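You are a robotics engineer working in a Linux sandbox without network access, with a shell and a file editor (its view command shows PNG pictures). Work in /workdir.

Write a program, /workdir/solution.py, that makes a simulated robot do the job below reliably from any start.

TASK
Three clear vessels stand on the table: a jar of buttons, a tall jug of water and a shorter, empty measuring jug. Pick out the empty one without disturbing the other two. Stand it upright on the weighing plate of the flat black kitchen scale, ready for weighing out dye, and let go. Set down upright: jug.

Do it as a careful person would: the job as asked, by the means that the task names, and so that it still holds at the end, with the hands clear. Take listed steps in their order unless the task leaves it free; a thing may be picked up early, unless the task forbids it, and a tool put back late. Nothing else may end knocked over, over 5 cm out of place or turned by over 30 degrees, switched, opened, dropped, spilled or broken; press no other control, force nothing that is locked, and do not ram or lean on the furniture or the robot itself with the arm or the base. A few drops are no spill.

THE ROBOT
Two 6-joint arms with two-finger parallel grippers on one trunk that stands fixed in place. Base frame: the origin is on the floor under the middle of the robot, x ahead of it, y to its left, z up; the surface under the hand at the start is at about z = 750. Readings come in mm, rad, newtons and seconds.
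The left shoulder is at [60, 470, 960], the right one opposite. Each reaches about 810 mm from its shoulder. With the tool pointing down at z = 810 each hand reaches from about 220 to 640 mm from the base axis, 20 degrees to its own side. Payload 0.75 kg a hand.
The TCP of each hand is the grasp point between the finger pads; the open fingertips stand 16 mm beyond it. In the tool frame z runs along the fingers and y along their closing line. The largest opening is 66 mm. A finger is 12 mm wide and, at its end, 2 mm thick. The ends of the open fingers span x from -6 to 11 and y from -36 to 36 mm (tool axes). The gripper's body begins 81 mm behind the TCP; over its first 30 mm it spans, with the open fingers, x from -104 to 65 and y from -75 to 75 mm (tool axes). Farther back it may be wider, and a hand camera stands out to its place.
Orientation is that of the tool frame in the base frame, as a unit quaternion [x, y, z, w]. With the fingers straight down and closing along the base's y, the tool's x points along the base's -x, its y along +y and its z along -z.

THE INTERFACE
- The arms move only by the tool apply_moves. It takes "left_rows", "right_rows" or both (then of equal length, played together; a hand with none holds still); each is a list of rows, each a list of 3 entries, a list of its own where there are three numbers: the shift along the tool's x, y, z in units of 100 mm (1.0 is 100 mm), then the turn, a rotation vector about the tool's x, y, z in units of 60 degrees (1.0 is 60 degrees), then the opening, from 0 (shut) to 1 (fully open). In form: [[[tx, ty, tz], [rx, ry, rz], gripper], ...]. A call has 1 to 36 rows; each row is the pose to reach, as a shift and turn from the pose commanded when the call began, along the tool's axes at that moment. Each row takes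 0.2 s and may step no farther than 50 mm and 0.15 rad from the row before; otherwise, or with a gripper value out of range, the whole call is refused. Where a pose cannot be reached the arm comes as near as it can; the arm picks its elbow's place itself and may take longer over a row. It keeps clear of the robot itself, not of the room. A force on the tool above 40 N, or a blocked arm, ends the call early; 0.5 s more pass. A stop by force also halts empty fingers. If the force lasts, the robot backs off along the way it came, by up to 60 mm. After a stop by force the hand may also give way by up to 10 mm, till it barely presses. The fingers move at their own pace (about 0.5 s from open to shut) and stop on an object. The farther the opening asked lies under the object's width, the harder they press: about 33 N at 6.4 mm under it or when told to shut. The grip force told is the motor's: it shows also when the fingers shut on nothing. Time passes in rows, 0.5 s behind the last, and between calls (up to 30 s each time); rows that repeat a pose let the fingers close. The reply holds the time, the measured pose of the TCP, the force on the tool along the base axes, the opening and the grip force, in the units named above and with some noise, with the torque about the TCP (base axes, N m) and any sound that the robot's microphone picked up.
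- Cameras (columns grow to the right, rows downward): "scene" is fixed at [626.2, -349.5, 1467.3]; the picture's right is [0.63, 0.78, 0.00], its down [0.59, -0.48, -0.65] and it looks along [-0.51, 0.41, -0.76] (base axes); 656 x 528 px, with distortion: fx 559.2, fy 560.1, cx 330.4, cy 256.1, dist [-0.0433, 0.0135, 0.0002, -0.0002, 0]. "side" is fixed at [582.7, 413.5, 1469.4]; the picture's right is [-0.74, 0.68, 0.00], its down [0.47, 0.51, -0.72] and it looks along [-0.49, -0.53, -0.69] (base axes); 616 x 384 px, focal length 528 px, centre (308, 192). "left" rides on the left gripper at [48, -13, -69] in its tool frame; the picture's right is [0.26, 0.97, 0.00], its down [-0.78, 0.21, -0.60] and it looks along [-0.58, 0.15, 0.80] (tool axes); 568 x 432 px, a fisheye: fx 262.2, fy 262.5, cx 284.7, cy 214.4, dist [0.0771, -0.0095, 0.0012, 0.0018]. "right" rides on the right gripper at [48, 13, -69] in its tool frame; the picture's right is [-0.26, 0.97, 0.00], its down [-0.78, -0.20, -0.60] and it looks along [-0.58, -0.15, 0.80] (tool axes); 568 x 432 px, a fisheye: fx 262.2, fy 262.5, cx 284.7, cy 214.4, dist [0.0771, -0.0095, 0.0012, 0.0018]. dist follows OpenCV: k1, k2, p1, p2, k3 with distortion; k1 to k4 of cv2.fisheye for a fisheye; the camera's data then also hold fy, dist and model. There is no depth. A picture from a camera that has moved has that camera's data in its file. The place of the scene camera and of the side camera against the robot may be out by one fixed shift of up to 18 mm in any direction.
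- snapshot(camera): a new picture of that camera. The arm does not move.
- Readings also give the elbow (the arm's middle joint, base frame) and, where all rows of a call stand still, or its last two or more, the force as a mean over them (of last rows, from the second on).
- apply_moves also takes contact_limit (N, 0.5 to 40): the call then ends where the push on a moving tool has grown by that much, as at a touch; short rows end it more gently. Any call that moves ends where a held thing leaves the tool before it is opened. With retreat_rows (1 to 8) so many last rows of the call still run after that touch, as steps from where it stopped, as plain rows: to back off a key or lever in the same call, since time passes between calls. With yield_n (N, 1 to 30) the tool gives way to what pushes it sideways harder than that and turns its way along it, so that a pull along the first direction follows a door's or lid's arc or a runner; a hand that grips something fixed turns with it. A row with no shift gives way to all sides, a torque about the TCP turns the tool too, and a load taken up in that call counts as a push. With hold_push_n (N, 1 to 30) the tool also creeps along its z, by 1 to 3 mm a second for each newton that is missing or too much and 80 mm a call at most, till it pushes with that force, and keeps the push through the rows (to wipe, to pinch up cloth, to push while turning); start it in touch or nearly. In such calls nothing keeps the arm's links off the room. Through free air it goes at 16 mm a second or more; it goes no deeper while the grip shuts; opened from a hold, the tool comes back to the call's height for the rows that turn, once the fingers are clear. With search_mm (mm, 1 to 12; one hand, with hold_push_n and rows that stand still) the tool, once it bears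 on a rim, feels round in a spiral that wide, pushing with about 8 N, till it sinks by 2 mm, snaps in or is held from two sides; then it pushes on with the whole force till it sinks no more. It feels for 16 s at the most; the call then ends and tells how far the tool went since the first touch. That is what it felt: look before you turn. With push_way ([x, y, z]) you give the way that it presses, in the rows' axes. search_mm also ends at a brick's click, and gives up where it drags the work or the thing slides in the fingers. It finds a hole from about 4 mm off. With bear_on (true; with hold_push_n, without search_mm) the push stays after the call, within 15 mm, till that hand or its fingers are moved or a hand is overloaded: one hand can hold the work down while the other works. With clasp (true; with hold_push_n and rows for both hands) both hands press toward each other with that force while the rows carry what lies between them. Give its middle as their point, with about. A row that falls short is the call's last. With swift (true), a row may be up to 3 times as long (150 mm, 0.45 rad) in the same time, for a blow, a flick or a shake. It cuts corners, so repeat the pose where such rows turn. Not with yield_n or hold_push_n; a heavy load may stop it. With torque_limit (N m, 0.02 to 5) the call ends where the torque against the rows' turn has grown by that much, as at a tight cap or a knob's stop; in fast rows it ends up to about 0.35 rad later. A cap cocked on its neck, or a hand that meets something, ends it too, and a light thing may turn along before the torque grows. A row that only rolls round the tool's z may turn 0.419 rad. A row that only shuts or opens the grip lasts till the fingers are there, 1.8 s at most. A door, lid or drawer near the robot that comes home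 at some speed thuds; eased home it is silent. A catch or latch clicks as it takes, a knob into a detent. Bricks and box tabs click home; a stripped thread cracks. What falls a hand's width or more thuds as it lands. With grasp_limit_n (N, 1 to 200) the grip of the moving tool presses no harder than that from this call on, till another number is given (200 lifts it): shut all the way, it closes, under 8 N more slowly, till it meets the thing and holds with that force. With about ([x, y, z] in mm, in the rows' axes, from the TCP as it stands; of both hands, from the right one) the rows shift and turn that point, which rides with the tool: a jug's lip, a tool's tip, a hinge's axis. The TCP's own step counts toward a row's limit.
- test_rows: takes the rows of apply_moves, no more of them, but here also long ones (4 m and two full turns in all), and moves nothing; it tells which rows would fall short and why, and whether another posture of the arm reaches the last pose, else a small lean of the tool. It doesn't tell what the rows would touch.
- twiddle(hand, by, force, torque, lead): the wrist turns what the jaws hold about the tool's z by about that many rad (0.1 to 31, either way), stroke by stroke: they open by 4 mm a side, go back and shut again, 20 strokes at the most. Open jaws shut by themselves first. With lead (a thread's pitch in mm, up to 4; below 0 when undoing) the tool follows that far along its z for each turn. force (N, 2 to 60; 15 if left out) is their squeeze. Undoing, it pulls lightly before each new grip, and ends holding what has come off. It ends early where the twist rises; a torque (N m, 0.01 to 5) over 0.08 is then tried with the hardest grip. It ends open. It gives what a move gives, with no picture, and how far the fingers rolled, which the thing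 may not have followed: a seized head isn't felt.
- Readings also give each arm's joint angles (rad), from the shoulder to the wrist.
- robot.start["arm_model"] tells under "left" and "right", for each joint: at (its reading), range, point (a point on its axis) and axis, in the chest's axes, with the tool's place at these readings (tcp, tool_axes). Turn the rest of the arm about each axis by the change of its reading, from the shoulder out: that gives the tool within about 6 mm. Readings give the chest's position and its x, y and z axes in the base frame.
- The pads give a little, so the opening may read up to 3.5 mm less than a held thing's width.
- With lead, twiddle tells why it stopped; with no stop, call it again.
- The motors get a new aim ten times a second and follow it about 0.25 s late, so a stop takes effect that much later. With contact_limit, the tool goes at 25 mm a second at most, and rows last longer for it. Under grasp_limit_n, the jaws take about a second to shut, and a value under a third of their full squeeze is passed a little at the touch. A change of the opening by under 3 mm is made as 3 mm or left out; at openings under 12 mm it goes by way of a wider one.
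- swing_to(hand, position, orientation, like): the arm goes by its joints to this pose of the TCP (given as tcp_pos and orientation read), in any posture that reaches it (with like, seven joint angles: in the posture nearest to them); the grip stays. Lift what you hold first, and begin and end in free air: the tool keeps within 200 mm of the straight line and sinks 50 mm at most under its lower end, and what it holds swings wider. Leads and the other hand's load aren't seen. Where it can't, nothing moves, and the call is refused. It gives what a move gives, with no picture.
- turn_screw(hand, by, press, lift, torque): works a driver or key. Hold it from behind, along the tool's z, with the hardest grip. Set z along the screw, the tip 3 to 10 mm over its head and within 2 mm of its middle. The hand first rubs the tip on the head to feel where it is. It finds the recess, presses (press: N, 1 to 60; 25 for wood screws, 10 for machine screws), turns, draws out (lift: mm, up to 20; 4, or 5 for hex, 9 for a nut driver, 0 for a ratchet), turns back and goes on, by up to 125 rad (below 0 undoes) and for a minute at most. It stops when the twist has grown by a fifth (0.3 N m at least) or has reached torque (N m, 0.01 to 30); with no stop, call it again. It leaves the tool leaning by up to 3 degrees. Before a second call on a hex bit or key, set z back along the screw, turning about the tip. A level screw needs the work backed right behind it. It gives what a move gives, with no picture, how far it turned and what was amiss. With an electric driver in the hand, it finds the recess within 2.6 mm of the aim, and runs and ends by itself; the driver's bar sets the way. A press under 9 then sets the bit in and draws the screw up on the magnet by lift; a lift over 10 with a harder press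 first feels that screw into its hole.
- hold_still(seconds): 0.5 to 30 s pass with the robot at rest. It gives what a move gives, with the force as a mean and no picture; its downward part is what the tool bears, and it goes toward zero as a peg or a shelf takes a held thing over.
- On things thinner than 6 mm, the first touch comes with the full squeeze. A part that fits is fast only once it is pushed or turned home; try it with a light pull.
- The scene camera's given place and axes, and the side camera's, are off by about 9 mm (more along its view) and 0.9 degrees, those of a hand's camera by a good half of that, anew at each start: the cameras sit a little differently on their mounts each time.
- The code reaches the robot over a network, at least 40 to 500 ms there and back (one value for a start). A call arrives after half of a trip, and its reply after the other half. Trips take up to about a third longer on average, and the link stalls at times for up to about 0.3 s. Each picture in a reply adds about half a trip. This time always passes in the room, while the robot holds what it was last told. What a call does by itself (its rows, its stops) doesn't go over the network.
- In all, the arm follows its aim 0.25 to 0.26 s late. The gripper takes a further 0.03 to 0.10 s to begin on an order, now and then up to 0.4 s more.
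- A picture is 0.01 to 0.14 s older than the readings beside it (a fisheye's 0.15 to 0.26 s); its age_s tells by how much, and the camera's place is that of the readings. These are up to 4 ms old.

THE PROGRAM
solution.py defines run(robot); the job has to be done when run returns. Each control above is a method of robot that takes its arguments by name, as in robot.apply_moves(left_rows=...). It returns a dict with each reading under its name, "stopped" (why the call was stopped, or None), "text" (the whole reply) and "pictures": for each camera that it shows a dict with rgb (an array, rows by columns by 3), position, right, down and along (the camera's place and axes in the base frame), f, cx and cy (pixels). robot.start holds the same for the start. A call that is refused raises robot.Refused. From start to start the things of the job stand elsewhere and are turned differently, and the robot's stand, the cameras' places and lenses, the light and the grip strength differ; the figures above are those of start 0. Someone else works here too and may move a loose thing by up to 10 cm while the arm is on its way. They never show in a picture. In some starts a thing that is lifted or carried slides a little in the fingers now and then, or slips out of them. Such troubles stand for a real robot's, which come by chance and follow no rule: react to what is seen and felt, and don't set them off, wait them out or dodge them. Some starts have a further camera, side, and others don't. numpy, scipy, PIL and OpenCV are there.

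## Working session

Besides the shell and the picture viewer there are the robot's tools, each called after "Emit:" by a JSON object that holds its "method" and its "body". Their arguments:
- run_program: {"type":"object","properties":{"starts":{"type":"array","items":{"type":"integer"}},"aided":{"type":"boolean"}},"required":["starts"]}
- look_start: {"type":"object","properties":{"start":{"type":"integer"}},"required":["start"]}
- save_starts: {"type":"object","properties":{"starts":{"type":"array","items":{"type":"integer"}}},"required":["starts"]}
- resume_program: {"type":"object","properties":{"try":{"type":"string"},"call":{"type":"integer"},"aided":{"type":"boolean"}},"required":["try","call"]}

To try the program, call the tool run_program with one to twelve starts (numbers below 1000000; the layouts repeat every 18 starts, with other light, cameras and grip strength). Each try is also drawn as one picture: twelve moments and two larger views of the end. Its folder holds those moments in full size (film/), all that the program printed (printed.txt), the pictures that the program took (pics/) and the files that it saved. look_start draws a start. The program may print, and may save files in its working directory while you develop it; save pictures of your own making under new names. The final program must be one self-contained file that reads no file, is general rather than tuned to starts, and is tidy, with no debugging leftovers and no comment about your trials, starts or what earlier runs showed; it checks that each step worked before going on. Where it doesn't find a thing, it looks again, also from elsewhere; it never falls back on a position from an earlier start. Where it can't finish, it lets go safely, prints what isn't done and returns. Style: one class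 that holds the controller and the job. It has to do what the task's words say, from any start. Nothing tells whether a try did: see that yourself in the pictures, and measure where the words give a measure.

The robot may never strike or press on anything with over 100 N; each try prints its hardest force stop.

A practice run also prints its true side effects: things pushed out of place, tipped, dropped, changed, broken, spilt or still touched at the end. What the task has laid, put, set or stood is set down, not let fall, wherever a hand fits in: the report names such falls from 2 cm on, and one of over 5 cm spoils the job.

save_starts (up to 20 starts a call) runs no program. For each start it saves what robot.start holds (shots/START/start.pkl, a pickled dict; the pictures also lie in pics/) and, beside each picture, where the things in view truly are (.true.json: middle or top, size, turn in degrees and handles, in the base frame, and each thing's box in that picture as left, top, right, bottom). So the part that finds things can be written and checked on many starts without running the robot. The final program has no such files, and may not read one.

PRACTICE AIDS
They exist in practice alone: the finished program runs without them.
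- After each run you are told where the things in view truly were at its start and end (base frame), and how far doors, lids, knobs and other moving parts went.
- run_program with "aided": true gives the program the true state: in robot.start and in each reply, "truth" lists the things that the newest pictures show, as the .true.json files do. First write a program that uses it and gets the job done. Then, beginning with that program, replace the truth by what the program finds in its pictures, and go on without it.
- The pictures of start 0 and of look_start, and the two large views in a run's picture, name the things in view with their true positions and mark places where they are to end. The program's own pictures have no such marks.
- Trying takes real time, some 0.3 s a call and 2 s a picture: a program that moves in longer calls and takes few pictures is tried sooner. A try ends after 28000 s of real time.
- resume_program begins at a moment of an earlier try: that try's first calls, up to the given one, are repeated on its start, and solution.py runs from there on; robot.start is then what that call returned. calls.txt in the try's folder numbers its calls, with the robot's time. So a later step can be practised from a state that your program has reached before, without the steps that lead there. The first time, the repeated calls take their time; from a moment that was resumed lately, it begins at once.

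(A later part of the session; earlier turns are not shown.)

View /workdir/v/a.png

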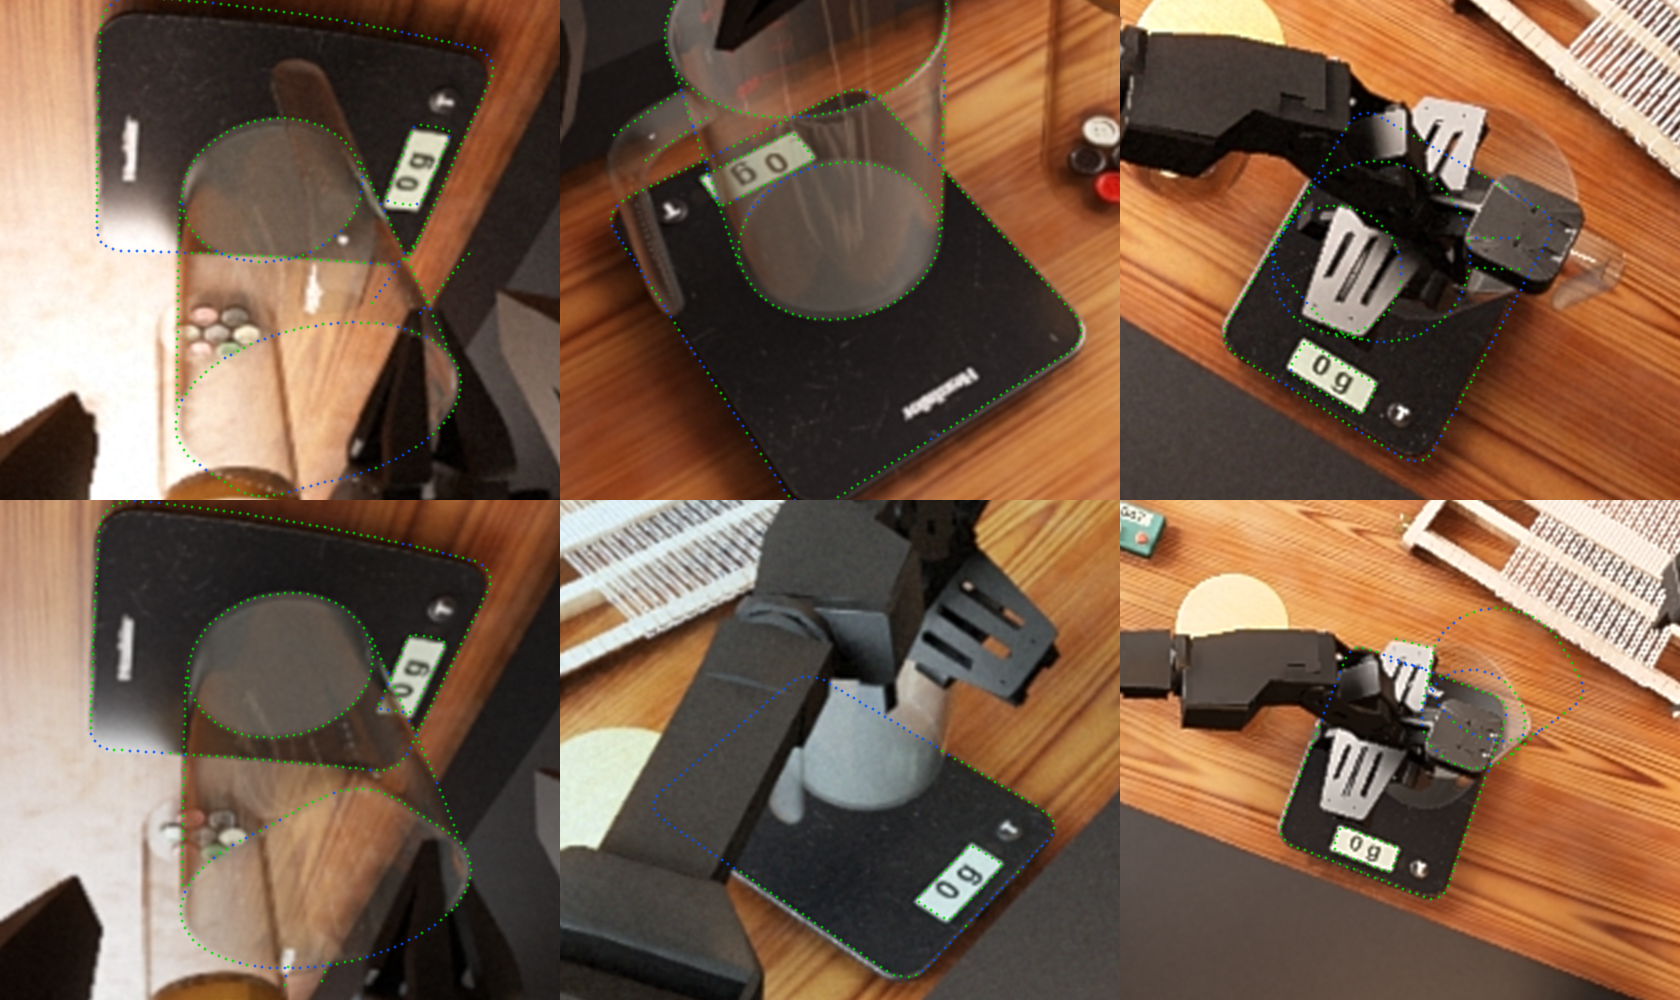

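```bash
cd /workdir && cat build.sh && cat -n part_vision.py
```

```text
#!/bin/sh
cat part_vision.py part_job.py > job.py
if [ "$1" = final ]; then cp job.py solution.py; else cat job.py part_dev.py > solution.py; fi
     1	from copy import copy
     2	from itertools import product
     3	from types import SimpleNamespace
     4	
     5	import cv2
     6	import numpy as np
     7	from scipy import fft
     8	from scipy.ndimage import gaussian_filter1d
     9	from scipy.spatial.transform import Rotation
    10	
    11	TABLE_Z = 750.0
    12	UP = np.array([0.0, 0.0, 1.0])
    13	
    14	
    15	def bearing(degrees):
    16	    angle = np.radians(degrees)
    17	    return np.stack([np.cos(angle), np.sin(angle), np.zeros_like(angle)], axis=-1)
    18	
    19	
    20	def azimuth(vector):
    21	    return np.degrees(np.arctan2(vector[1], vector[0]))
    22	
    23	
    24	def wrap(degrees):
    25	    return (degrees + 180) % 360 - 180
    26	
    27	
    28	def apart(a, b):
    29	    return float(np.hypot(a[0] - b[0], a[1] - b[1]))
    30	
    31	
    32	# -------------------------------------------------------------------------------------------------
    33	# Things (mm).  A pose is [x, y, z, tip about x, tip about y, yaw]: the middle of a thing's foot
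    34	# and three angles in degrees.  Handles lie along a thing's +x, spouts and the display at its -x.
    35	# Edges run anticlockwise round what they enclose.
    36	# -------------------------------------------------------------------------------------------------
    37	JUG_HEIGHT, JUG_RADIUS = 145.0, 58.7
    38	JAR_HEIGHT, JAR_RADIUS = 180.0, 50.0
    39	PITCHER_HEIGHT, PITCHER_RADIUS = 210.0, 60.0
    40	SCALE_HEIGHT, PLATE_OFFSET = 18.0, 18.0
    41	
    42	
    43	def turn_of(pose):
    44	    tip = cv2.Rodrigues(np.radians([pose[3], pose[4], 0.0]))[0]
    45	    return tip @ cv2.Rodrigues(np.radians([0.0, 0.0, pose[5]]))[0]
    46	
    47	
    48	def upright(pose):
    49	    return pose * [1, 1, 1, 0, 0, 1]
    50	
    51	
    52	def placed(pose, points):
    53	    return points @ turn_of(pose).T + pose[:3]
    54	
    55	
    56	def ring(radius, z, spout=0.0, arc=(0, 360)):
    57	    """A level circle or arc, drawn out to a spout at -x."""
    58	    angle = np.arange(arc[0], arc[1] + 1, 3)
    59	    return bearing(angle) * (radius + spout * np.exp(-((angle[:, None] - 180) / 18) ** 2)) + z * UP
    60	
    61	
    62	def rounded_box(length, width, corner, z, x=0.0):
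    63	    """A level rectangle with round corners."""
    64	    half = np.array([length / 2 - corner, width / 2 - corner, 0])
    65	    arcs = [ring(corner, z, arc=(a, a + 90)) + half * np.sign(bearing(a + 45))
    66	            for a in range(0, 360, 90)]
    67	    return np.vstack([*arcs, arcs[0][:1]]) + [x, 0, 0]
    68	
    69	
    70	def edges(*lines, look="pale", signed=True, faint=1.0):
    71	    """Edges that stand out in the named edge field, counting half at the strength faint.
    72	
    73	    Signed edges count only where the field rises toward their inside.
    74	    """
    75	    return SimpleNamespace(lines=lines, look=look, order=1 if signed else 2, faint=faint)
    76	
    77	
    78	def shape(top, lower=None, wall=None, lid=0.0, yaw_step=360, cell=2.0, levels=(-1.3, 0, 1.3)):
    79	    """What a thing shows: level edges at its top and lower down, and the sides of its wall.
    80	
    81	    wall holds a (radius, z) near its foot and near its top; lid is the depth of an opaque top.
    82	    It is sought at every yaw_step, on a grid of this cell, and with the camera's height taken to
    83	    be off by each of levels times its usual error.
    84	    """
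    85	    return SimpleNamespace(top=top, lower=lower, wall=wall, lid=lid, yaw_step=yaw_step, cell=cell,
    86	                           levels=np.array(levels))
    87	
    88	
    89	JUG_STRAP = np.array([(61, -10, 140), (94, -10, 140)])
    90	JUG_RIM = edges(ring(JUG_RADIUS, JUG_HEIGHT, 11.5), JUG_STRAP, JUG_STRAP * [1, -1, 1], signed=False)
    91	JUG_WALL = [(49.5, 5), (57.5, 135)]
    92	SHAPES = {
    93	    "jug": shape(JUG_RIM, edges(ring(48, 3)), JUG_WALL, yaw_step=15),
    94	    "jug on black": shape(edges(*JUG_RIM.lines, look="light", signed=False),
    95	                          edges(ring(48.5, 3), look="light"), JUG_WALL, yaw_step=15,
    96	                          levels=(-2.6, -1.3, 0, 1.3, 2.6)),
    97	    "jug's rim": shape(edges(JUG_RIM.lines[0], signed=False), yaw_step=15, cell=1.5,
    98	                       levels=np.linspace(-2.5, 2.5, 7)),
    99	    "jar": shape(edges(ring(49, JAR_HEIGHT - 2), look="light"), lid=21),
   100	    "pitcher": shape(edges(ring(51, PITCHER_HEIGHT, 12), look="light", signed=False),
   101	                     edges(ring(53, 80), signed=False), [(59, 30), (51, 190)], yaw_step=20),
   102	    "scale": shape(edges(rounded_box(220, 170, 16, SCALE_HEIGHT), look="dark"),
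   103	                   edges(rounded_box(26, 60, 1, SCALE_HEIGHT, -87), look="light", faint=3),
   104	                   yaw_step=6, cell=4.0, levels=[0]),
   105	}
   106	
   107	# How far poses and cameras may be from what is expected of them (mm and degrees).
   108	STANDING = np.array([200, 200, 0.5, 0.1, 0.1, 10])
   109	HELD = np.array([200, 200, 8, 4, 4, 10])
   110	HAND_CAMERA = np.array([6, 6, 6, 2.5, 2.5, 3.0])
   111	FIXED_CAMERA = np.array([14, 14, 16, 0.8, 0.8, 0.6])
   112	CHANCE = 0.38  # what a sighting may score on mere clutter
   113	
   114	
   115	# -------------------------------------------------------------------------------------------------
   116	# Pictures.  A view's fix is the shift and turn, laid out like a pose, that takes the camera from
   117	# where it is said to be to where it truly is.
   118	# -------------------------------------------------------------------------------------------------
   119	def edge_fields(rgb):
   120	    """Gradients of how pale, how dark and how light a picture is.
   121	
   122	    A clear wall hardly changes the brightness of the wood behind it, but it makes it paler.
   123	    """
   124	    colours = np.log(cv2.GaussianBlur(rgb.astype(np.float32), (0, 0), 1.1) + 10)
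   125	    mixes = {"pale": (-60, -80, 150), "dark": (-10, -10, -10), "light": (20, 20, 40)}
   126	    return {look: np.dstack([cv2.Sobel(colours @ np.float32(mix), -1, k, 1 - k, scale=1 / 8)
   127	                             for k in (1, 0)]) for look, mix in mixes.items()}
   128	
   129	
   130	def make_view(picture, on_hand):
   131	    u, _, vt = np.linalg.svd(np.array([picture[k] for k in ("right", "down", "along")], float).T)
   132	    return SimpleNamespace(picture=picture, axes=u @ vt, position=np.array(picture["position"]),
   133	                           edges=edge_fields(picture["rgb"]),
   134	                           spread=HAND_CAMERA if on_hand else FIXED_CAMERA)
   135	
   136	
   137	def project(view, points, fix=np.zeros(6)):
   138	    """Pixels of base-frame points."""
   139	    picture = view.picture
   140	    local = (points - view.position - fix[:3]) @ (turn_of(fix) @ view.axes)
   141	    x, y, z = local[..., 0], local[..., 1], local[..., 2]
   142	    if picture.get("model") == "fisheye":
   143	        radius = np.hypot(x, y) + 1e-9
   144	        theta = np.minimum(np.arctan2(radius, z), 1.6)
   145	        gain = theta * np.polyval(np.r_[picture["dist"][::-1], 1], theta ** 2) / radius
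   146	        x, y = x * gain, y * gain
   147	    else:
   148	        k1, k2, p1, p2, k3 = picture.get("dist", np.zeros(5))
   149	        x, y = x / np.maximum(z, 1), y / np.maximum(z, 1)
   150	        r2 = np.minimum(x * x + y * y, 1.5)
   151	        gain = 1 + r2 * (k1 + r2 * (k2 + r2 * k3))
   152	        x, y = (x * gain + 2 * p1 * x * y + p2 * (r2 + 2 * x * x),
   153	                y * gain + 2 * p2 * x * y + p1 * (r2 + 2 * y * y))
   154	    return np.stack([picture["f"] * x + picture["cx"],
   155	                     picture.get("fy", picture["f"]) * y + picture["cy"]], axis=-1)
   156	
   157	
   158	def sample(image, pixels):
   159	    pixels = np.clip(pixels, -10, 5000).astype(np.float32)
   160	    return cv2.remap(image, pixels[..., 0], pixels[..., 1], cv2.INTER_LINEAR)
   161	
   162	
   163	def evenly(line, measure, spacing):
   164	    """Points and unit tangents along a line, evenly spaced along measure, an image of it."""
   165	    run = np.r_[0, np.cumsum(np.linalg.norm(np.diff(measure, axis=0), axis=1))]
   166	    knots = np.linspace(0, run[-1], int(np.clip(run[-1] / spacing, 1, 400)) + 1)
   167	    even = np.column_stack([np.interp(knots, run, line[:, i]) for i in range(3)])
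   168	    step = np.diff(even, axis=0)
   169	    return even[:-1] + step / 2, step / (np.linalg.norm(step, axis=1, keepdims=True) + 1e-9)
   170	
   171	
   172	def correlate(view, part, yaws, grid, cell):
   173	    """How well level edges fit a picture, by yaw and by place on a grid in their plane."""
   174	    points, tangents = (np.vstack(p) for p in zip(*[evenly(line, line, cell) for line in part.lines]))
   175	    pixels = project(view, grid + UP * points[:, 2].mean())
   176	    slope = sample(view.edges[part.look], pixels)
   177	    size = np.linalg.norm(slope, axis=2)
   178	    inward = sum(unit * (np.gradient(pixels, axis=axis) * slope).sum(axis=2)
   179	                 for axis, unit in ((0, 1), (1, 1j)))
   180	    field = size / (size + 2 * part.faint) * np.exp(1j * part.order * np.angle(inward))
   181	    spectrum = fft.fft2(field.astype(np.complex64), [fft.next_fast_len(n) for n in size.shape])
   182	    is_round = np.ptp(np.hypot(points[:, 0], points[:, 1])) < 1
   183	    scores = []
   184	    for turn in np.exp(1j * np.radians([0] if is_round else yaws)):
   185	        spot = np.round((points[:, 0] + 1j * points[:, 1]) * turn / cell)
   186	        kernel = np.zeros_like(spectrum)
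   187	        np.add.at(kernel, (spot.real.astype(int), spot.imag.astype(int)),
   188	                  ((1j * tangents[:, 0] - tangents[:, 1]) * turn) ** part.order)
   189	        scores.append(fft.ifft2(spectrum * fft.fft2(kernel).conj()).real / len(points))
   190	    return np.array(scores)[:, :len(size), :size.shape[1]]
   191	
   192	
   193	def steps_within(span, step):
   194	    return step * np.arange(-(span // step), span // step + 1)
   195	
   196	
   197	def search(view, name, near, within, taken, spread):
   198	    """The three likeliest poses of a thing within (x, y, yaw) of a pose, away from those taken.
   199	
   200	    A camera that is a little askew makes an upright thing seem to tip, so the poses may tip.
   201	    """
   202	    form = SHAPES[name]
   203	    top, lower, cell = form.top, form.lower, form.cell
   204	    margin = np.linalg.norm(np.vstack(top.lines)[:, :2], axis=1).max() + 2 * cell
   205	    xs, ys = (near[k] + steps_within(within[k] + margin, cell) for k in (0, 1))
   206	    yaws = near[5] + steps_within(within[2], form.yaw_step)
   207	    grid = np.dstack([*np.meshgrid(xs, ys, indexing="ij"), np.full((len(xs), len(ys)), near[2])])
   208	    scores = correlate(view, top, yaws, grid, cell)
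   209	    below = correlate(view, lower, yaws, grid, cell) if lower else 0 * scores
   210	    rise = top.lines[0][0, 2] - (lower or top).lines[0][0, 2]
   211	    slack = int(rise * np.radians(2.8 * np.hypot(view.spread[3], spread[3])) / cell)
   212	    window = np.ones((2 * slack + 1,) * 2, np.uint8)
   213	    scores += 0.6 * np.array([cv2.dilate(level, window) for level in below])
   214	    free = np.all(np.abs(grid[..., :2] - near[:2]) <= within[:2], axis=2)
   215	    for pose in taken:
   216	        free &= np.linalg.norm(grid[..., :2] - pose[:2], axis=2) > 90
   217	    scores[:, ~free] = -1
   218	    poses, close = [], int(20 / cell)
   219	    for _ in range(3):
   220	        k, i, j = np.unravel_index(scores.argmax(), scores.shape)
   221	        around = below[k % len(below), i - slack:i + slack + 1, j - slack:j + slack + 1]
   222	        dx, dy = (np.array(np.unravel_index(around.argmax(), around.shape)) - slack) * cell
   223	        tip = np.degrees(np.array([dy, -dx]) / max(rise, 1))
   224	        poses.append(np.array([xs[i] + dx, ys[j] + dy, near[2], *tip, yaws[k]]))
   225	        block = scores[:, i - close:i + close, j - close:j + close]
   226	        block[np.abs(wrap(yaws[:len(block)] - yaws[k])) < 50] = -1
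   227	        block *= 0.85
   228	    return poses
   229	
   230	
   231	def shown_parts(view, form, pose):
   232	    """A thing's groups of edges as they show from a camera's place."""
   233	    eye = (view.position - pose[:3]) @ turn_of(pose)
   234	    parts = [part for part in (form.top, form.lower) if part]
   235	    if form.lid:
   236	        rim = form.top.lines[0]
   237	        facing = (rim - eye)[:, :2] * rim[:, :2]
   238	        parts[0] = edges(rim - form.lid * UP * (facing.sum(axis=1, keepdims=True) < 0),
   239	                         look=form.top.look)
   240	    if form.wall:
   241	        (r0, z0), (r1, z1) = form.wall
   242	        cosine = (r0 + (r1 - r0) * (eye[2] - z0) / (z1 - z0)) / np.hypot(*eye[:2])
   243	        if cosine < 0.6:
   244	            sides = bearing(azimuth(eye) + np.degrees(np.arccos(cosine)) * np.array([-1, 1]))
   245	            parts.append(edges(*[np.linspace(r0 * out + z0 * UP, r1 * out + z1 * UP, 12)
   246	                                 for out in sides], look="light", signed=False))
   247	    return parts
   248	
   249	
   250	def probe(seen, offsets):
   251	    """Lay a sighting's edges over its picture, and look along their normals at these offsets.
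   252	
   253	    Returns, by edge point and offset, how well an edge there agrees (0 to 1) and its strength.
   254	    """
   255	    def image(points):
   256	        return project(seen.view, placed(seen.pose, points), seen.fix)
   257	
   258	    rows = []
   259	    for index, part in enumerate(shown_parts(seen.view, SHAPES[seen.name], seen.pose)):
   260	        points, tangents = (np.vstack(p) for p in
   261	                            zip(*[evenly(line, image(line), 3.0) for line in part.lines]))
   262	        pixels = image(points)
   263	        normals = (image(points + 0.5 * tangents) - pixels)[:, ::-1] * [1, -1]
   264	        normals /= np.linalg.norm(normals, axis=1, keepdims=True) + 1e-9
   265	        slope = sample(seen.view.edges[part.look],
   266	                       pixels[:, None] + offsets[:, None] * normals[:, None])
   267	        size = np.linalg.norm(slope, axis=2) + 1e-6
   268	        aligned = np.maximum(((slope * normals[:, None]).sum(axis=2) / size) ** part.order, 0)
   269	        rows.append((points, pixels, normals, np.full(len(points), index),
   270	                     aligned ** (8 // part.order) * size / (size + part.faint), size / part.faint))
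   271	    seen.points, seen.pixels, seen.normals, seen.parts, clear, size = map(np.concatenate, zip(*rows))
   272	    return clear, size
   273	
   274	
   275	def adjust(sightings, expected, spreads, rounds=6):
   276	    """Poses of things and fixes of views that together fit the sightings' matched edge points.
   277	
   278	    expected and spreads hold, by name, each thing's likely pose and how far it may be from that.
   279	    Returns the poses by name and the fixes by id of view.
   280	    """
   281	    views = {id(s.view): s.view for s in sightings}
   282	    slot = {key: slice(6 * i, 6 * i + 6) for i, key in enumerate([*expected, *views])}
   283	    prior = np.concatenate([*expected.values(), *[np.zeros(6) for _ in views]])
   284	    stiffness = np.concatenate([*spreads.values(), *[v.spread for v in views.values()]]) ** -2.0
   285	    state = prior.copy()
   286	    for s in sightings[::-1]:
   287	        state[slot[s.name]], state[slot[id(s.view)]] = s.pose, s.fix
   288	    for k in range(rounds):
   289	        hessian, gradient = np.diag(stiffness), stiffness * (state - prior)
   290	        for s in sightings:
   291	            index = np.r_[slot[s.name], slot[id(s.view)]]
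   292	            misses = np.array([
   293	                ((project(s.view, placed(x[:6], s.points), x[6:]) - s.pixels) * s.normals).sum(axis=1)
   294	                for x in state[index] + np.vstack([np.zeros(12), 0.01 * np.eye(12)])])
   295	            slope = (misses[1:] - misses[0]) / 0.01
   296	            weight = s.weights / (1 + (misses[0] / (1.0 + 2.0 ** (rounds - 2 - k))) ** 2)
   297	            hessian[np.ix_(index, index)] += slope * weight @ slope.T
   298	            gradient[index] += slope @ (weight * misses[0])
   299	        state -= np.linalg.solve(hessian, gradient)
   300	    return {name: state[slot[name]] for name in expected}, {key: state[slot[key]] for key in views}
   301	
   302	
   303	def track(view, name, pose, fix=np.zeros(6), spread=STANDING, reaches=(8, 5, 3, 2)):
   304	    """Pull a thing's edges from a nearby pose onto those in the picture; returns the sighting."""
   305	    seen = SimpleNamespace(view=view, name=name, pose=pose, fix=fix)
   306	    for reach in reaches:
   307	        offsets = np.arange(-reach, reach + 0.1, 0.25)
   308	        clear, size = probe(seen, offsets)
   309	        clear = gaussian_filter1d(clear * np.minimum(size, 30) ** 0.3, 1.5, axis=0)
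   310	        best = (clear * np.exp(-0.25 * (offsets / reach) ** 2)).argmax(axis=1)
   311	        seen.pixels += offsets[best, None] * seen.normals
   312	        seen.weights = 0.5 * np.minimum(clear.max(axis=1), 1) ** 2
   313	        poses, fixes = adjust([seen], {name: upright(pose)}, {name: spread}, rounds=3)
   314	        seen.pose, seen.fix = poses[name], fixes[id(view)]
   315	    seen.score = rate(copy(seen))
   316	    return seen
   317	
   318	
   319	def rate(seen):
   320	    """From 0 to 1, how fully a picture bears out a sighting; each of its parts has to show."""
   321	    clear, size = probe(seen, np.array([-4, -1, 0, 1, 4]))
   322	    on, off = size[:, 1:4].max(axis=1), size[:, [0, 4]].mean(axis=1)
   323	    clear = clear[:, 1:4].max(axis=1) * np.clip(4 * on / (on + off) - 1.6, 0, 1)
   324	    counts = np.bincount(seen.parts)
   325	    means = np.bincount(seen.parts, clear) / counts + 0.02
   326	    seen.clear = clear
   327	    return np.prod(means ** (counts / counts.sum())) - 0.004 * ((seen.fix / seen.view.spread) ** 2).sum()
   328	
   329	
   330	def score_of(seen):
   331	    return seen.score
   332	
   333	
   334	def evidence(sightings):
   335	    return sum(seen.score - CHANCE for seen in sightings)
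   336	
   337	
   338	def candidates(view, name, near, within, taken, spread):
   339	    """Sightings of a thing in one view that are better than chance, best first."""
   340	    found = []
   341	    for level in SHAPES[name].levels:
   342	        error = level * view.spread * [0, 0, 1, 0, 0, 0]
   343	        found += [track(view, name, pose - error, -error, spread)
   344	                  for pose in search(view, name, near + error, within, taken, spread)]
   345	    return sorted((seen for seen in found if seen.score > CHANCE), key=score_of, reverse=True)
   346	
   347	
   348	def best_turned(seen, span, spread):
   349	    """The sighting at whichever yaw puts handle and spout best on the picture."""
   350	    return max((track(seen.view, seen.name, seen.pose + [0, 0, 0, 0, 0, turn], seen.fix, spread)
   351	                for turn in steps_within(span, 18)), key=score_of)
   352	
   353	
   354	def find(views, name, near, within, taken=(), spread=STANDING):
   355	    """The sightings, one a view and best first, of the place where the views most agree on a thing.
   356	
   357	    The list is empty if no place stands out clearly enough from chance.
   358	    """
   359	    by_view = [candidates(view, name, near, within, taken, spread) for view in views]
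   360	    groups = [[seen for found in by_view for seen in
   361	               [s for s in found if apart(s.pose, lead.pose) < 55][:1]]
   362	              for found in by_view for lead in found]
   363	    best = max(groups, key=evidence, default=[])
   364	    if evidence(best) < 0.12:
   365	        return []
   366	    if SHAPES[name].wall:
   367	        best = [best_turned(seen, within[2], spread) for seen in best]
   368	    best.sort(key=score_of, reverse=True)
   369	    return [s for s in best if abs(wrap(s.pose[5] - best[0].pose[5])) < 25]
   370	
   371	
   372	def fit_together(found, spreads):
   373	    """The poses that fit all views' sightings of several things at once, keyed like found."""
   374	    names = {key: group[0].name for key, group in found.items()}
   375	    poses, _ = adjust([seen for group in found.values() for seen in group],
   376	                      {names[key]: upright(found[key][0].pose) for key in found},
   377	                      {names[key]: spreads.get(key, STANDING) for key in found}, rounds=8)
   378	    return {key: poses[name] for key, name in names.items()}
```

```bash
cd /workdir && cat -n part_job.py
```

```text
     1	
     2	
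     3	# -------------------------------------------------------------------------------------------------
     4	# The left hand carries the jug by its wall, one finger inside and one outside, halfway between
     5	# handle and spout.  Its fingers point along a heading, tilted forward from straight down.
     6	# -------------------------------------------------------------------------------------------------
     7	SHOULDER = np.array([60.0, 470.0, 960.0])
     8	WRIST_BACK = 200.0  # from the TCP to the wrist's middle
     9	EASY_REACH = 555.0  # from shoulder to wrist; farther out the arm sags and feels false forces
    10	GRIP_DEPTH, GRIP_RADIUS, WALL_LEAN = 20.0, 57.5, 4.0
    11	HOVER = 45.0  # of the jug's foot over the plate, while it is lined up
    12	MARGIN = 30.0  # the gap that a plan tries to keep to everything
    13	
    14	# Balls (x, y, z, radius) in the tool's axes that enclose the hand.
    15	HAND_BODY = [(0, 52, -100, 28), (0, -52, -100, 28), (0, 0, -105, 38), (48, -13, -75, 20),
    16	             (-78, 0, -105, 32), (0, 0, -150, 40), (0, 0, -WRIST_BACK, 48)]
    17	OPEN_HAND, SHUT_HAND = (
    18	    np.array(HAND_BODY + [(0, side * (gap + y), z, radius) for side in (-1, 1)
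    19	                          for y, z, radius in ((1, 8, 8), (12, -35, 16), (22, -72, 22))], float)
    20	    for gap in (33, 2))
    21	
    22	
    23	def tool_turn(heading, tilt, lean=0.0):
    24	    """The tool's orientation(s); lean rolls it about the heading."""
    25	    angles = np.stack(np.broadcast_arrays(heading, lean, 180.0 - tilt), axis=-1)
    26	    return Rotation.from_euler("ZXY", angles, degrees=True)
    27	
    28	
    29	def pinch_pose(foot, heading, tilt):
    30	    """The TCP and the tool's orientation for pinching the wall of a jug with its foot here."""
    31	    ahead = 3 + 10 * np.tan(np.radians(tilt))
    32	    return (foot + (JUG_HEIGHT - GRIP_DEPTH) * UP + GRIP_RADIUS * bearing(heading - 90)
    33	            + ahead * bearing(heading), tool_turn(heading, tilt, WALL_LEAN))
    34	
    35	
    36	def drawn_back(position, turn, far):
    37	    """A pose on the line by which open fingers come down to this one; at 1 they clear the rim."""
    38	    return position + np.multiply.outer(far, 54 * UP + 42 * np.cross(UP, turn.apply([0, 1, 0]))), turn
    39	
    40	
    41	def balls_at(hand, positions, turns):
    42	    """Middles and radii of a hand's balls over one or more poses."""
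    43	    middles = hand[:, :3] @ turns.as_matrix().swapaxes(-1, -2) + positions[..., None, :]
    44	    return middles.reshape(-1, 3), np.resize(hand[:, 3], middles.size // 3)
    45	
    46	
    47	def gap_between(balls, posts):
    48	    """The least distance from balls to upright cylinders given as (x, y, top, radius)."""
    49	    middles, radii = balls
    50	    beside = np.linalg.norm(middles[:, None, :2] - posts[:, :2], axis=2) - posts[:, 3]
    51	    above = middles[:, None, 2] - posts[:, 2]
    52	    outside = np.hypot(np.maximum(beside, 0), np.maximum(above, 0))
    53	    return ((outside + np.minimum(np.maximum(beside, above), 0)).min(axis=1) - radii).min()
    54	
    55	
    56	def post(pose, height, radius, out=0.0):
    57	    """An upright cylinder at a thing's axis or that far out toward its handle."""
    58	    return [*(pose[:3] + out * bearing(pose[5]) + height * UP), radius]
    59	
    60	
    61	def route(start, jar, goal, radius, lift):
    62	    """Places for the jug's foot, low round the side of the jar that is away from the robot."""
    63	    first, last = azimuth(start - jar), azimuth(goal - jar)
    64	    angles = np.linspace(first, last, int(abs(first - last) / 25) + 2)[1:-1]
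    65	    feet = np.vstack([start, jar + radius * bearing(angles), goal + HOVER * UP])
    66	    feet[:-1, 2] = TABLE_Z + lift
    67	    return feet
    68	
    69	
    70	def headings_along(feet, heading, tilt):
    71	    """Headings that turn, step by step, to those that spare the arm's reach the most."""
    72	    aside = np.degrees(np.arctan2(GRIP_RADIUS, WRIST_BACK * np.sin(np.radians(tilt))))
    73	    headings = [heading]
    74	    for foot in feet[1:]:
    75	        best = azimuth(foot - SHOULDER) - aside
    76	        headings.append(np.clip(best, headings[-1] - 22, headings[-1] + 22))
    77	    return np.array(headings)
    78	
    79	
    80	def plate_of(scale):
    81	    """The pose of the middle of a scale's weighing plate."""
    82	    return np.r_[placed(scale, np.array([PLATE_OFFSET, 0, SCALE_HEIGHT])), scale[3:]]
    83	
    84	
    85	def plan_carry(things, shunned):
    86	    """The grasp and the route that best keep clear of the other vessels and within reach.
    87	
    88	    Headings near those in shunned count as poor.  Returns None if every way would touch something.
    89	    """
    90	    jug, jar, pitcher = things["jug"], things["jar"], things["pitcher"]
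    91	    plate = plate_of(things["scale"])[:3]
    92	    others = np.array([post(jar, JAR_HEIGHT, JAR_RADIUS), post(pitcher, PITCHER_HEIGHT, 63),
    93	                       post(pitcher, PITCHER_HEIGHT, 22, 90)])
    94	    handle = np.array([post(jug, JUG_HEIGHT, 16, 85)])
    95	    best = SimpleNamespace(cost=np.inf, gap=-np.inf)
    96	    for heading, tilt in product(np.arange(-135.0, 31, 5), np.arange(15.0, 51, 5)):
    97	        off_middle = abs(abs(wrap(heading - 90 - jug[5])) - 90)
    98	        if off_middle > 50:
    99	            continue
   100	        pinch = pinch_pose(jug[:3], heading, tilt)
   101	        gaps = [gap_between(balls_at(OPEN_HAND, *drawn_back(*pinch, np.arange(0, 2.3, 0.4))), others),
   102	                gap_between(balls_at(OPEN_HAND, *pinch), handle) + 10]
   103	        fixed = (0.05 * off_middle ** 2 + 30 * max(off_middle - 35, 0) + 0.01 * (heading + 60) ** 2
   104	                 + 0.02 * tilt ** 2 + sum(400 for h in shunned if abs(h - heading) < 15))
   105	        for radius, lift in product((160, 170, 180), (55, 70, 85)):
   106	            feet = route(jug[:3], jar[:3], plate, radius, lift)
   107	            headings = headings_along(feet, heading, tilt)
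   108	            path = np.column_stack([feet, headings])
   109	            path = np.vstack([(path[1:] + path[:-1]) / 2, path[1:], [*plate, headings[-1]]])
   110	            poses = pinch_pose(path[:, :3], path[:, 3], tilt)
   111	            grips = path[:, :3] + 85 * bearing(path[:, 3] + jug[5] - heading)
   112	            carried = [gap_between(balls_at(SHUT_HAND, *poses), others),
   113	                       gap_between((path[:, :3], JUG_RADIUS), others) + 10,
   114	                       gap_between((grips, 16), others) + 10]
   115	            reach = np.linalg.norm(poses[0] - poses[1].apply(WRIST_BACK * UP) - SHOULDER, axis=1)
   116	            cost = (fixed + sum(max(MARGIN - gap, 0) ** 2 for gap in gaps + carried)
   117	                    + 0.4 * max(reach.max() - EASY_REACH, 0) ** 2 + lift + 0.5 * radius)
   118	            if cost < best.cost:
   119	                best = SimpleNamespace(cost=cost, gap=min(gaps + carried), tilt=tilt, feet=feet,
   120	                                       headings=headings, reach=reach.max())
   121	    return best if best.gap > 0 else None
   122	
   123	
   124	class Setback(Exception):
   125	    """A step did not work out; the job starts over from looking."""
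   126	
   127	
   128	class JugToScale:
   129	    """Finds the empty measuring jug and stands it on the kitchen scale's weighing plate."""
   130	
   131	    ATTEMPTS = 7
   132	    TABLE = np.array([385.0, 125.0, TABLE_Z, 0, 0, 0]), (235, 525, 180)  # the part that is searched
   133	    # Places (x, y, z, heading, tilt) to look down from: two for the left hand, one for the right.
   134	    LOOKOUTS = [[(300, 390, 1150, 0, 0), (290, 210, 1150, 0, 0), (290, -100, 1150, 0, 0)],
   135	                [(370, 160, 1130, -20, 0), (340, 440, 1130, 20, 5), (330, -160, 1130, 20, 5)],
   136	                [(240, 330, 1120, 15, 5), (400, 120, 1110, -45, 5), (240, -120, 1120, -15, 5)]]
   137	    WELL_ON = 18.0  # from the plate's middle; up to here the jug's whole foot is on the plate
   138	
   139	    def __init__(self, robot):
   140	        self.robot = robot
   141	        self.readings = robot.start
   142	        self.fixed_cameras = [c for c in ("scene", "side") if c in robot.start["pictures"]]
   143	        self.opening = {"left": 1.0, "right": 1.0}
   144	        self.empty_width = 0.0
   145	        self.things = {}  # poses by name, as last seen
   146	        self.shunned = []  # headings at which a pinch has failed
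   147	        self.missed = None  # where the jug was last thought to be, and not seen from close by
   148	        self.grip = None  # the held jug's foot and its handle's direction, in the tool's axes
   149	
   150	    # ---- moving ---------------------------------------------------------------------------------
   151	
   152	    def pose(self, hand="left"):
   153	        return (np.array(self.readings[f"{hand}_tcp_pos"]),
   154	                Rotation.from_quat(self.readings[f"{hand}_orientation"]))
   155	
   156	    def move(self, position, turn, hand="left", step=25.0, **limits):
   157	        """Go by what separates the measured pose from this one; False if the move was stopped."""
   158	        here, facing = self.pose(hand)
   159	        shift, swing = facing.inv().apply(position - here), (facing.inv() * turn).as_rotvec()
   160	        count = int(min(max(np.linalg.norm(shift) / step, np.linalg.norm(swing) / 0.1), 33)) + 1
   161	        rows = [[(part * shift / 100).tolist(), (part * swing * 3 / np.pi).tolist(), self.opening[hand]]
   162	                for part in [*np.linspace(0, 1, count + 1)[1:], 1.0]]
   163	        self.readings = self.robot.apply_moves(**{f"{hand}_rows": rows}, **limits)
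   164	        return not self.readings["stopped"]
   165	
   166	    def reach(self, position, turn, hand="left", within=8.0, step=25.0):
   167	        """Move, and make up for what the soft joints leave over; False if the pose isn't reached."""
   168	        for _ in range(3):
   169	            self.move(position, turn, hand, step)
   170	            here, facing = self.pose(hand)
   171	            if np.linalg.norm(here - position) < within and (facing.inv() * turn).magnitude() < 0.07:
   172	                return True
   173	        return False
   174	
   175	    def set_grip(self, opening):
   176	        self.opening["left"] = opening
   177	        self.readings = self.robot.apply_moves(left_rows=[[[0, 0, 0], [0, 0, 0], opening]] * 3)
   178	
   179	    def holding(self):
   180	        return self.opening["left"] == 0 and self.readings["left_width"] > self.empty_width + 0.8
   181	
   182	    def check_hold(self):
   183	        if not self.holding():
   184	            raise Setback("the jug slipped out of the fingers")
   185	
   186	    def held_jug(self):
   187	        """The pose of the held jug, by the arm's readings."""
   188	        here, facing = self.pose()
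   189	        foot, handle = facing.apply(self.grip)
   190	        return np.r_[here + foot, 0, 0, azimuth(handle)]
   191	
   192	    # ---- looking --------------------------------------------------------------------------------
   193	
   194	    def view(self, camera):
   195	        picture = self.robot.snapshot(camera=camera)["pictures"][camera]
   196	        return make_view(picture, camera not in self.fixed_cameras)
   197	
   198	    def view_from(self, hand, x, y, z, heading, tilt):
   199	        self.reach(np.array([x, y, z], float), tool_turn(heading, tilt), hand, within=25)
   200	        return self.view(hand)
   201	
   202	    def recognise(self, views):
   203	        """The sightings of the scale and of the three vessels, by name."""
   204	        scale = find(views, "scale", *self.TABLE)
   205	        found = {"scale": scale, "jug": []}
   206	        if scale:
   207	            top = np.r_[scale[0].pose[:2], TABLE_Z + SCALE_HEIGHT, 0, 0, 0]
   208	            found["jug"] = max(find(views, "jug", *self.TABLE, taken=[top]),
   209	                               find(views, "jug on black", top, (90, 90, 180)), key=evidence)
   210	        for name in ("jar", "pitcher"):
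   211	            taken = [group[0].pose for other, group in found.items() if group and other != "scale"]
   212	            found[name] = find(views, name, *self.TABLE, taken=taken)
   213	        return found
   214	
   215	    def survey(self):
   216	        """Find the scale and the three vessels, from further places as long as one is missing."""
   217	        views = []
   218	        for *left, right in self.LOOKOUTS:
   219	            views += [self.view_from("left", *place) for place in left]
   220	            views.append(self.view("right") if self.things else self.view_from("right", *right))
   221	            views += [self.view(camera) for camera in self.fixed_cameras]
   222	            found = self.recognise(views)
   223	            if all(found.values()):
   224	                self.things = fit_together(found, {})
   225	                return
   226	        raise Setback("not seen standing: " + ", ".join(n for n in found if not found[n]))
   227	
   228	    def watch_scale(self):
   229	        """Set the right hand's camera where it sees the plate from the side."""
   230	        plate = plate_of(self.things["scale"])[:3]
   231	        self.reach(plate + [55, -150, 290], tool_turn(115, 22), "right", within=20)
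   232	
   233	    def jug_under_hand(self):
   234	        """The jug's pose in the left hand's own reckoning; None unless it stands still close by."""
   235	        jug = self.things["jug"]
   236	        found = find([self.view("left")], "jug's rim", jug, (40, 40, 15))
   237	        if not found:
   238	            return None
   239	        seen = track(self.view("left"), found[0].name, found[0].pose, found[0].fix)
   240	        if seen.score < 0.85 * found[0].score or apart(seen.pose, found[0].pose) > 8:
   241	            return None
   242	        from_camera = self.pose()[0] - seen.view.position
   243	        error = placed(seen.fix, from_camera) - from_camera
   244	        return np.r_[seen.pose[:2] - error[:2], jug[2:]] - 0.3 * error[2] * np.r_[UP, 0, 0, 0]
   245	
   246	    def held_jug_and_plate(self):
   247	        """The poses of the held jug and of the plate, from the same pictures; None if unseen."""
   248	        views = [self.view(camera) for camera in ("right", *self.fixed_cameras)]
   249	        found = {"scale": find(views, "scale", self.things["scale"], (130, 130, 30)),
   250	                 "jug": find(views, "jug on black", self.held_jug(), (55, 55, 18), spread=HELD)}
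   251	        if not all(found.values()):
   252	            return None
   253	        poses = fit_together(found, {"jug": HELD})
   254	        return poses["jug"], plate_of(poses["scale"])
   255	
   256	    # ---- the job --------------------------------------------------------------------------------
   257	
   258	    def approach(self, plan):
   259	        """Come down to just over the jug's rim, steering by the hand's camera.
   260	
   261	        A jug that is not seen as surveyed may have been moved, and is surveyed again; if it then
   262	        stands where it stood, the approach goes on with what the camera does show.
   263	        """
   264	        surveyed = self.things["jug"]
   265	        confirmed = self.missed is not None and apart(self.missed, surveyed) < 20
   266	        for far in (2.2, 1.0):
   267	            jug = self.things["jug"]
   268	            pinch = pinch_pose(jug[:3], plan.headings[0], plan.tilt)
   269	            if not self.reach(*drawn_back(*pinch, far), within=12):
   270	                self.shunned.append(plan.headings[0])
   271	                raise Setback("the hand did not get over the rim")
   272	            seen = self.jug_under_hand()
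   273	            if not confirmed and (seen is None or apart(seen, surveyed) > 32):
   274	                self.missed = surveyed
   275	                raise Setback("the jug is not seen where it stood")
   276	            if seen is not None:
   277	                self.things["jug"] = seen
   278	                plan.feet[0, :2] = seen[:2]
   279	
   280	    def pinch(self, plan):
   281	        """Slide the open fingers down over the rim and shut them on the wall."""
   282	        jug = self.things["jug"]
   283	        position, turn = pinch_pose(jug[:3], plan.headings[0], plan.tilt)
   284	        self.shunned.append(plan.headings[0])
   285	        self.move(position, turn, step=8, contact_limit=15)
   286	        if self.pose()[0][2] > position[2] + 20 or not self.reach(position, turn, within=6, step=8):
   287	            raise Setback("the fingers did not get down over the rim")
   288	        self.set_grip(0.0)
   289	        if not self.holding():
   290	            raise Setback("the fingers shut on nothing")
   291	        self.shunned.pop()
   292	        self.grip = turn.inv().apply([jug[:3] - self.pose()[0], bearing(jug[5])])
   293	
   294	    def carry(self, plan):
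   295	        """Follow the route; if the arm can't, take the jug back to where it came from."""
   296	        poses = [pinch_pose(*stop, plan.tilt) for stop in zip(plan.feet, plan.headings)]
   297	        for index, pose in enumerate(poses):
   298	            arrived = self.reach(*pose, within=14, step=15)
   299	            self.check_hold()
   300	            if not arrived:
   301	                for passed in poses[:index][::-1]:
   302	                    self.reach(*passed, within=14, step=15)
   303	                self.shunned.append(plan.headings[0])
   304	                raise Setback("the arm could not follow the route")
   305	
   306	    def centre(self):
   307	        """Hold the jug level over the plate's middle; returns the way left from its foot to there."""
   308	        for looks_left in range(3, -1, -1):
   309	            seen = self.held_jug_and_plate()
   310	            if seen is None:
   311	                break
   312	            jug, plate = seen
   313	            if not looks_left or (apart(jug, plate) < 7 and np.hypot(*jug[3:5]) < 3.5):
   314	                return plate[:3] - jug[:3]
   315	            here, facing = self.pose()
   316	            level = Rotation.from_rotvec([-jug[3], -jug[4], 0], degrees=True)
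   317	            self.reach(plate[:3] + HOVER * UP + level.apply(here - jug[:3]), level * facing,
   318	                       within=5, step=10)
   319	            self.check_hold()
   320	        return (plate_of(self.things["scale"])[2] - self.held_jug()[2]) * UP
   321	
   322	    def set_down(self, way):
   323	        """Lower the jug, by about this way, till the hand no longer follows its command down.
   324	
   325	        Friction in the joints holds the hand up at first, and may do so again while it is high.
   326	        """
   327	        here, facing = self.pose()
   328	        touch, lag = here[2] + way[2], -35.0
   329	        self.move(here + np.clip(way, -7, 7), facing)
   330	        while self.holding():
   331	            here, facing = self.pose()
   332	            height = here[2] - touch
   333	            if lag > (6 if height < 20 else 30) or height < -40:
   334	                self.move(here + lag * UP, facing)
   335	                return
   336	            step = np.clip(height / 2.5, 4, 12)
   337	            self.move(here - step * UP, facing, step=6)
   338	            sunk = here[2] - self.pose()[0][2]
   339	            lag = 0.0 if sunk > 0.6 * step else lag + step - sunk
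   340	
   341	    def withdraw(self):
   342	        """Open the fingers and take the hand up and back from whatever it is at."""
   343	        self.set_grip(1.0)
   344	        here, facing = self.pose()
   345	        if here[2] < TABLE_Z + PITCHER_HEIGHT + 100:
   346	            self.reach(here + 60 * UP, facing, within=12, step=15)
   347	            self.reach(*drawn_back(here + 60 * UP, facing, 1.2), within=15)
   348	
   349	    def jug_is_on_plate(self):
   350	        jug, plate = self.things["jug"], plate_of(self.things["scale"])
   351	        return apart(jug, plate) < self.WELL_ON
   352	
   353	    def move_jug(self):
   354	        plan = plan_carry(self.things, self.shunned)
   355	        if plan is None:
   356	            raise Setback("the jug can't be taken without touching another vessel")
   357	        self.watch_scale()
   358	        self.approach(plan)
   359	        self.pinch(plan)
   360	        self.carry(plan)
   361	        self.set_down(self.centre())
   362	
   363	    def run(self):
   364	        self.set_grip(0.0)
   365	        self.empty_width = self.readings["left_width"]
   366	        self.set_grip(1.0)
   367	        for attempts_left in range(self.ATTEMPTS, -1, -1):
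   368	            try:
   369	                self.survey()
   370	                if self.jug_is_on_plate():
   371	                    print("Done: the empty jug stands on the weighing plate.")
   372	                    return
   373	                if attempts_left:
   374	                    self.move_jug()
   375	            except Setback as setback:
   376	                print(f"Setback: {setback}.")
   377	                if self.holding():
   378	                    self.set_down((TABLE_Z - self.held_jug()[2]) * UP)
   379	            self.withdraw()
   380	        print("Not done: the empty jug is not seen standing on the weighing plate.")
   381	
   382	
   383	def run(robot):
   384	    JugToScale(robot).run()
```

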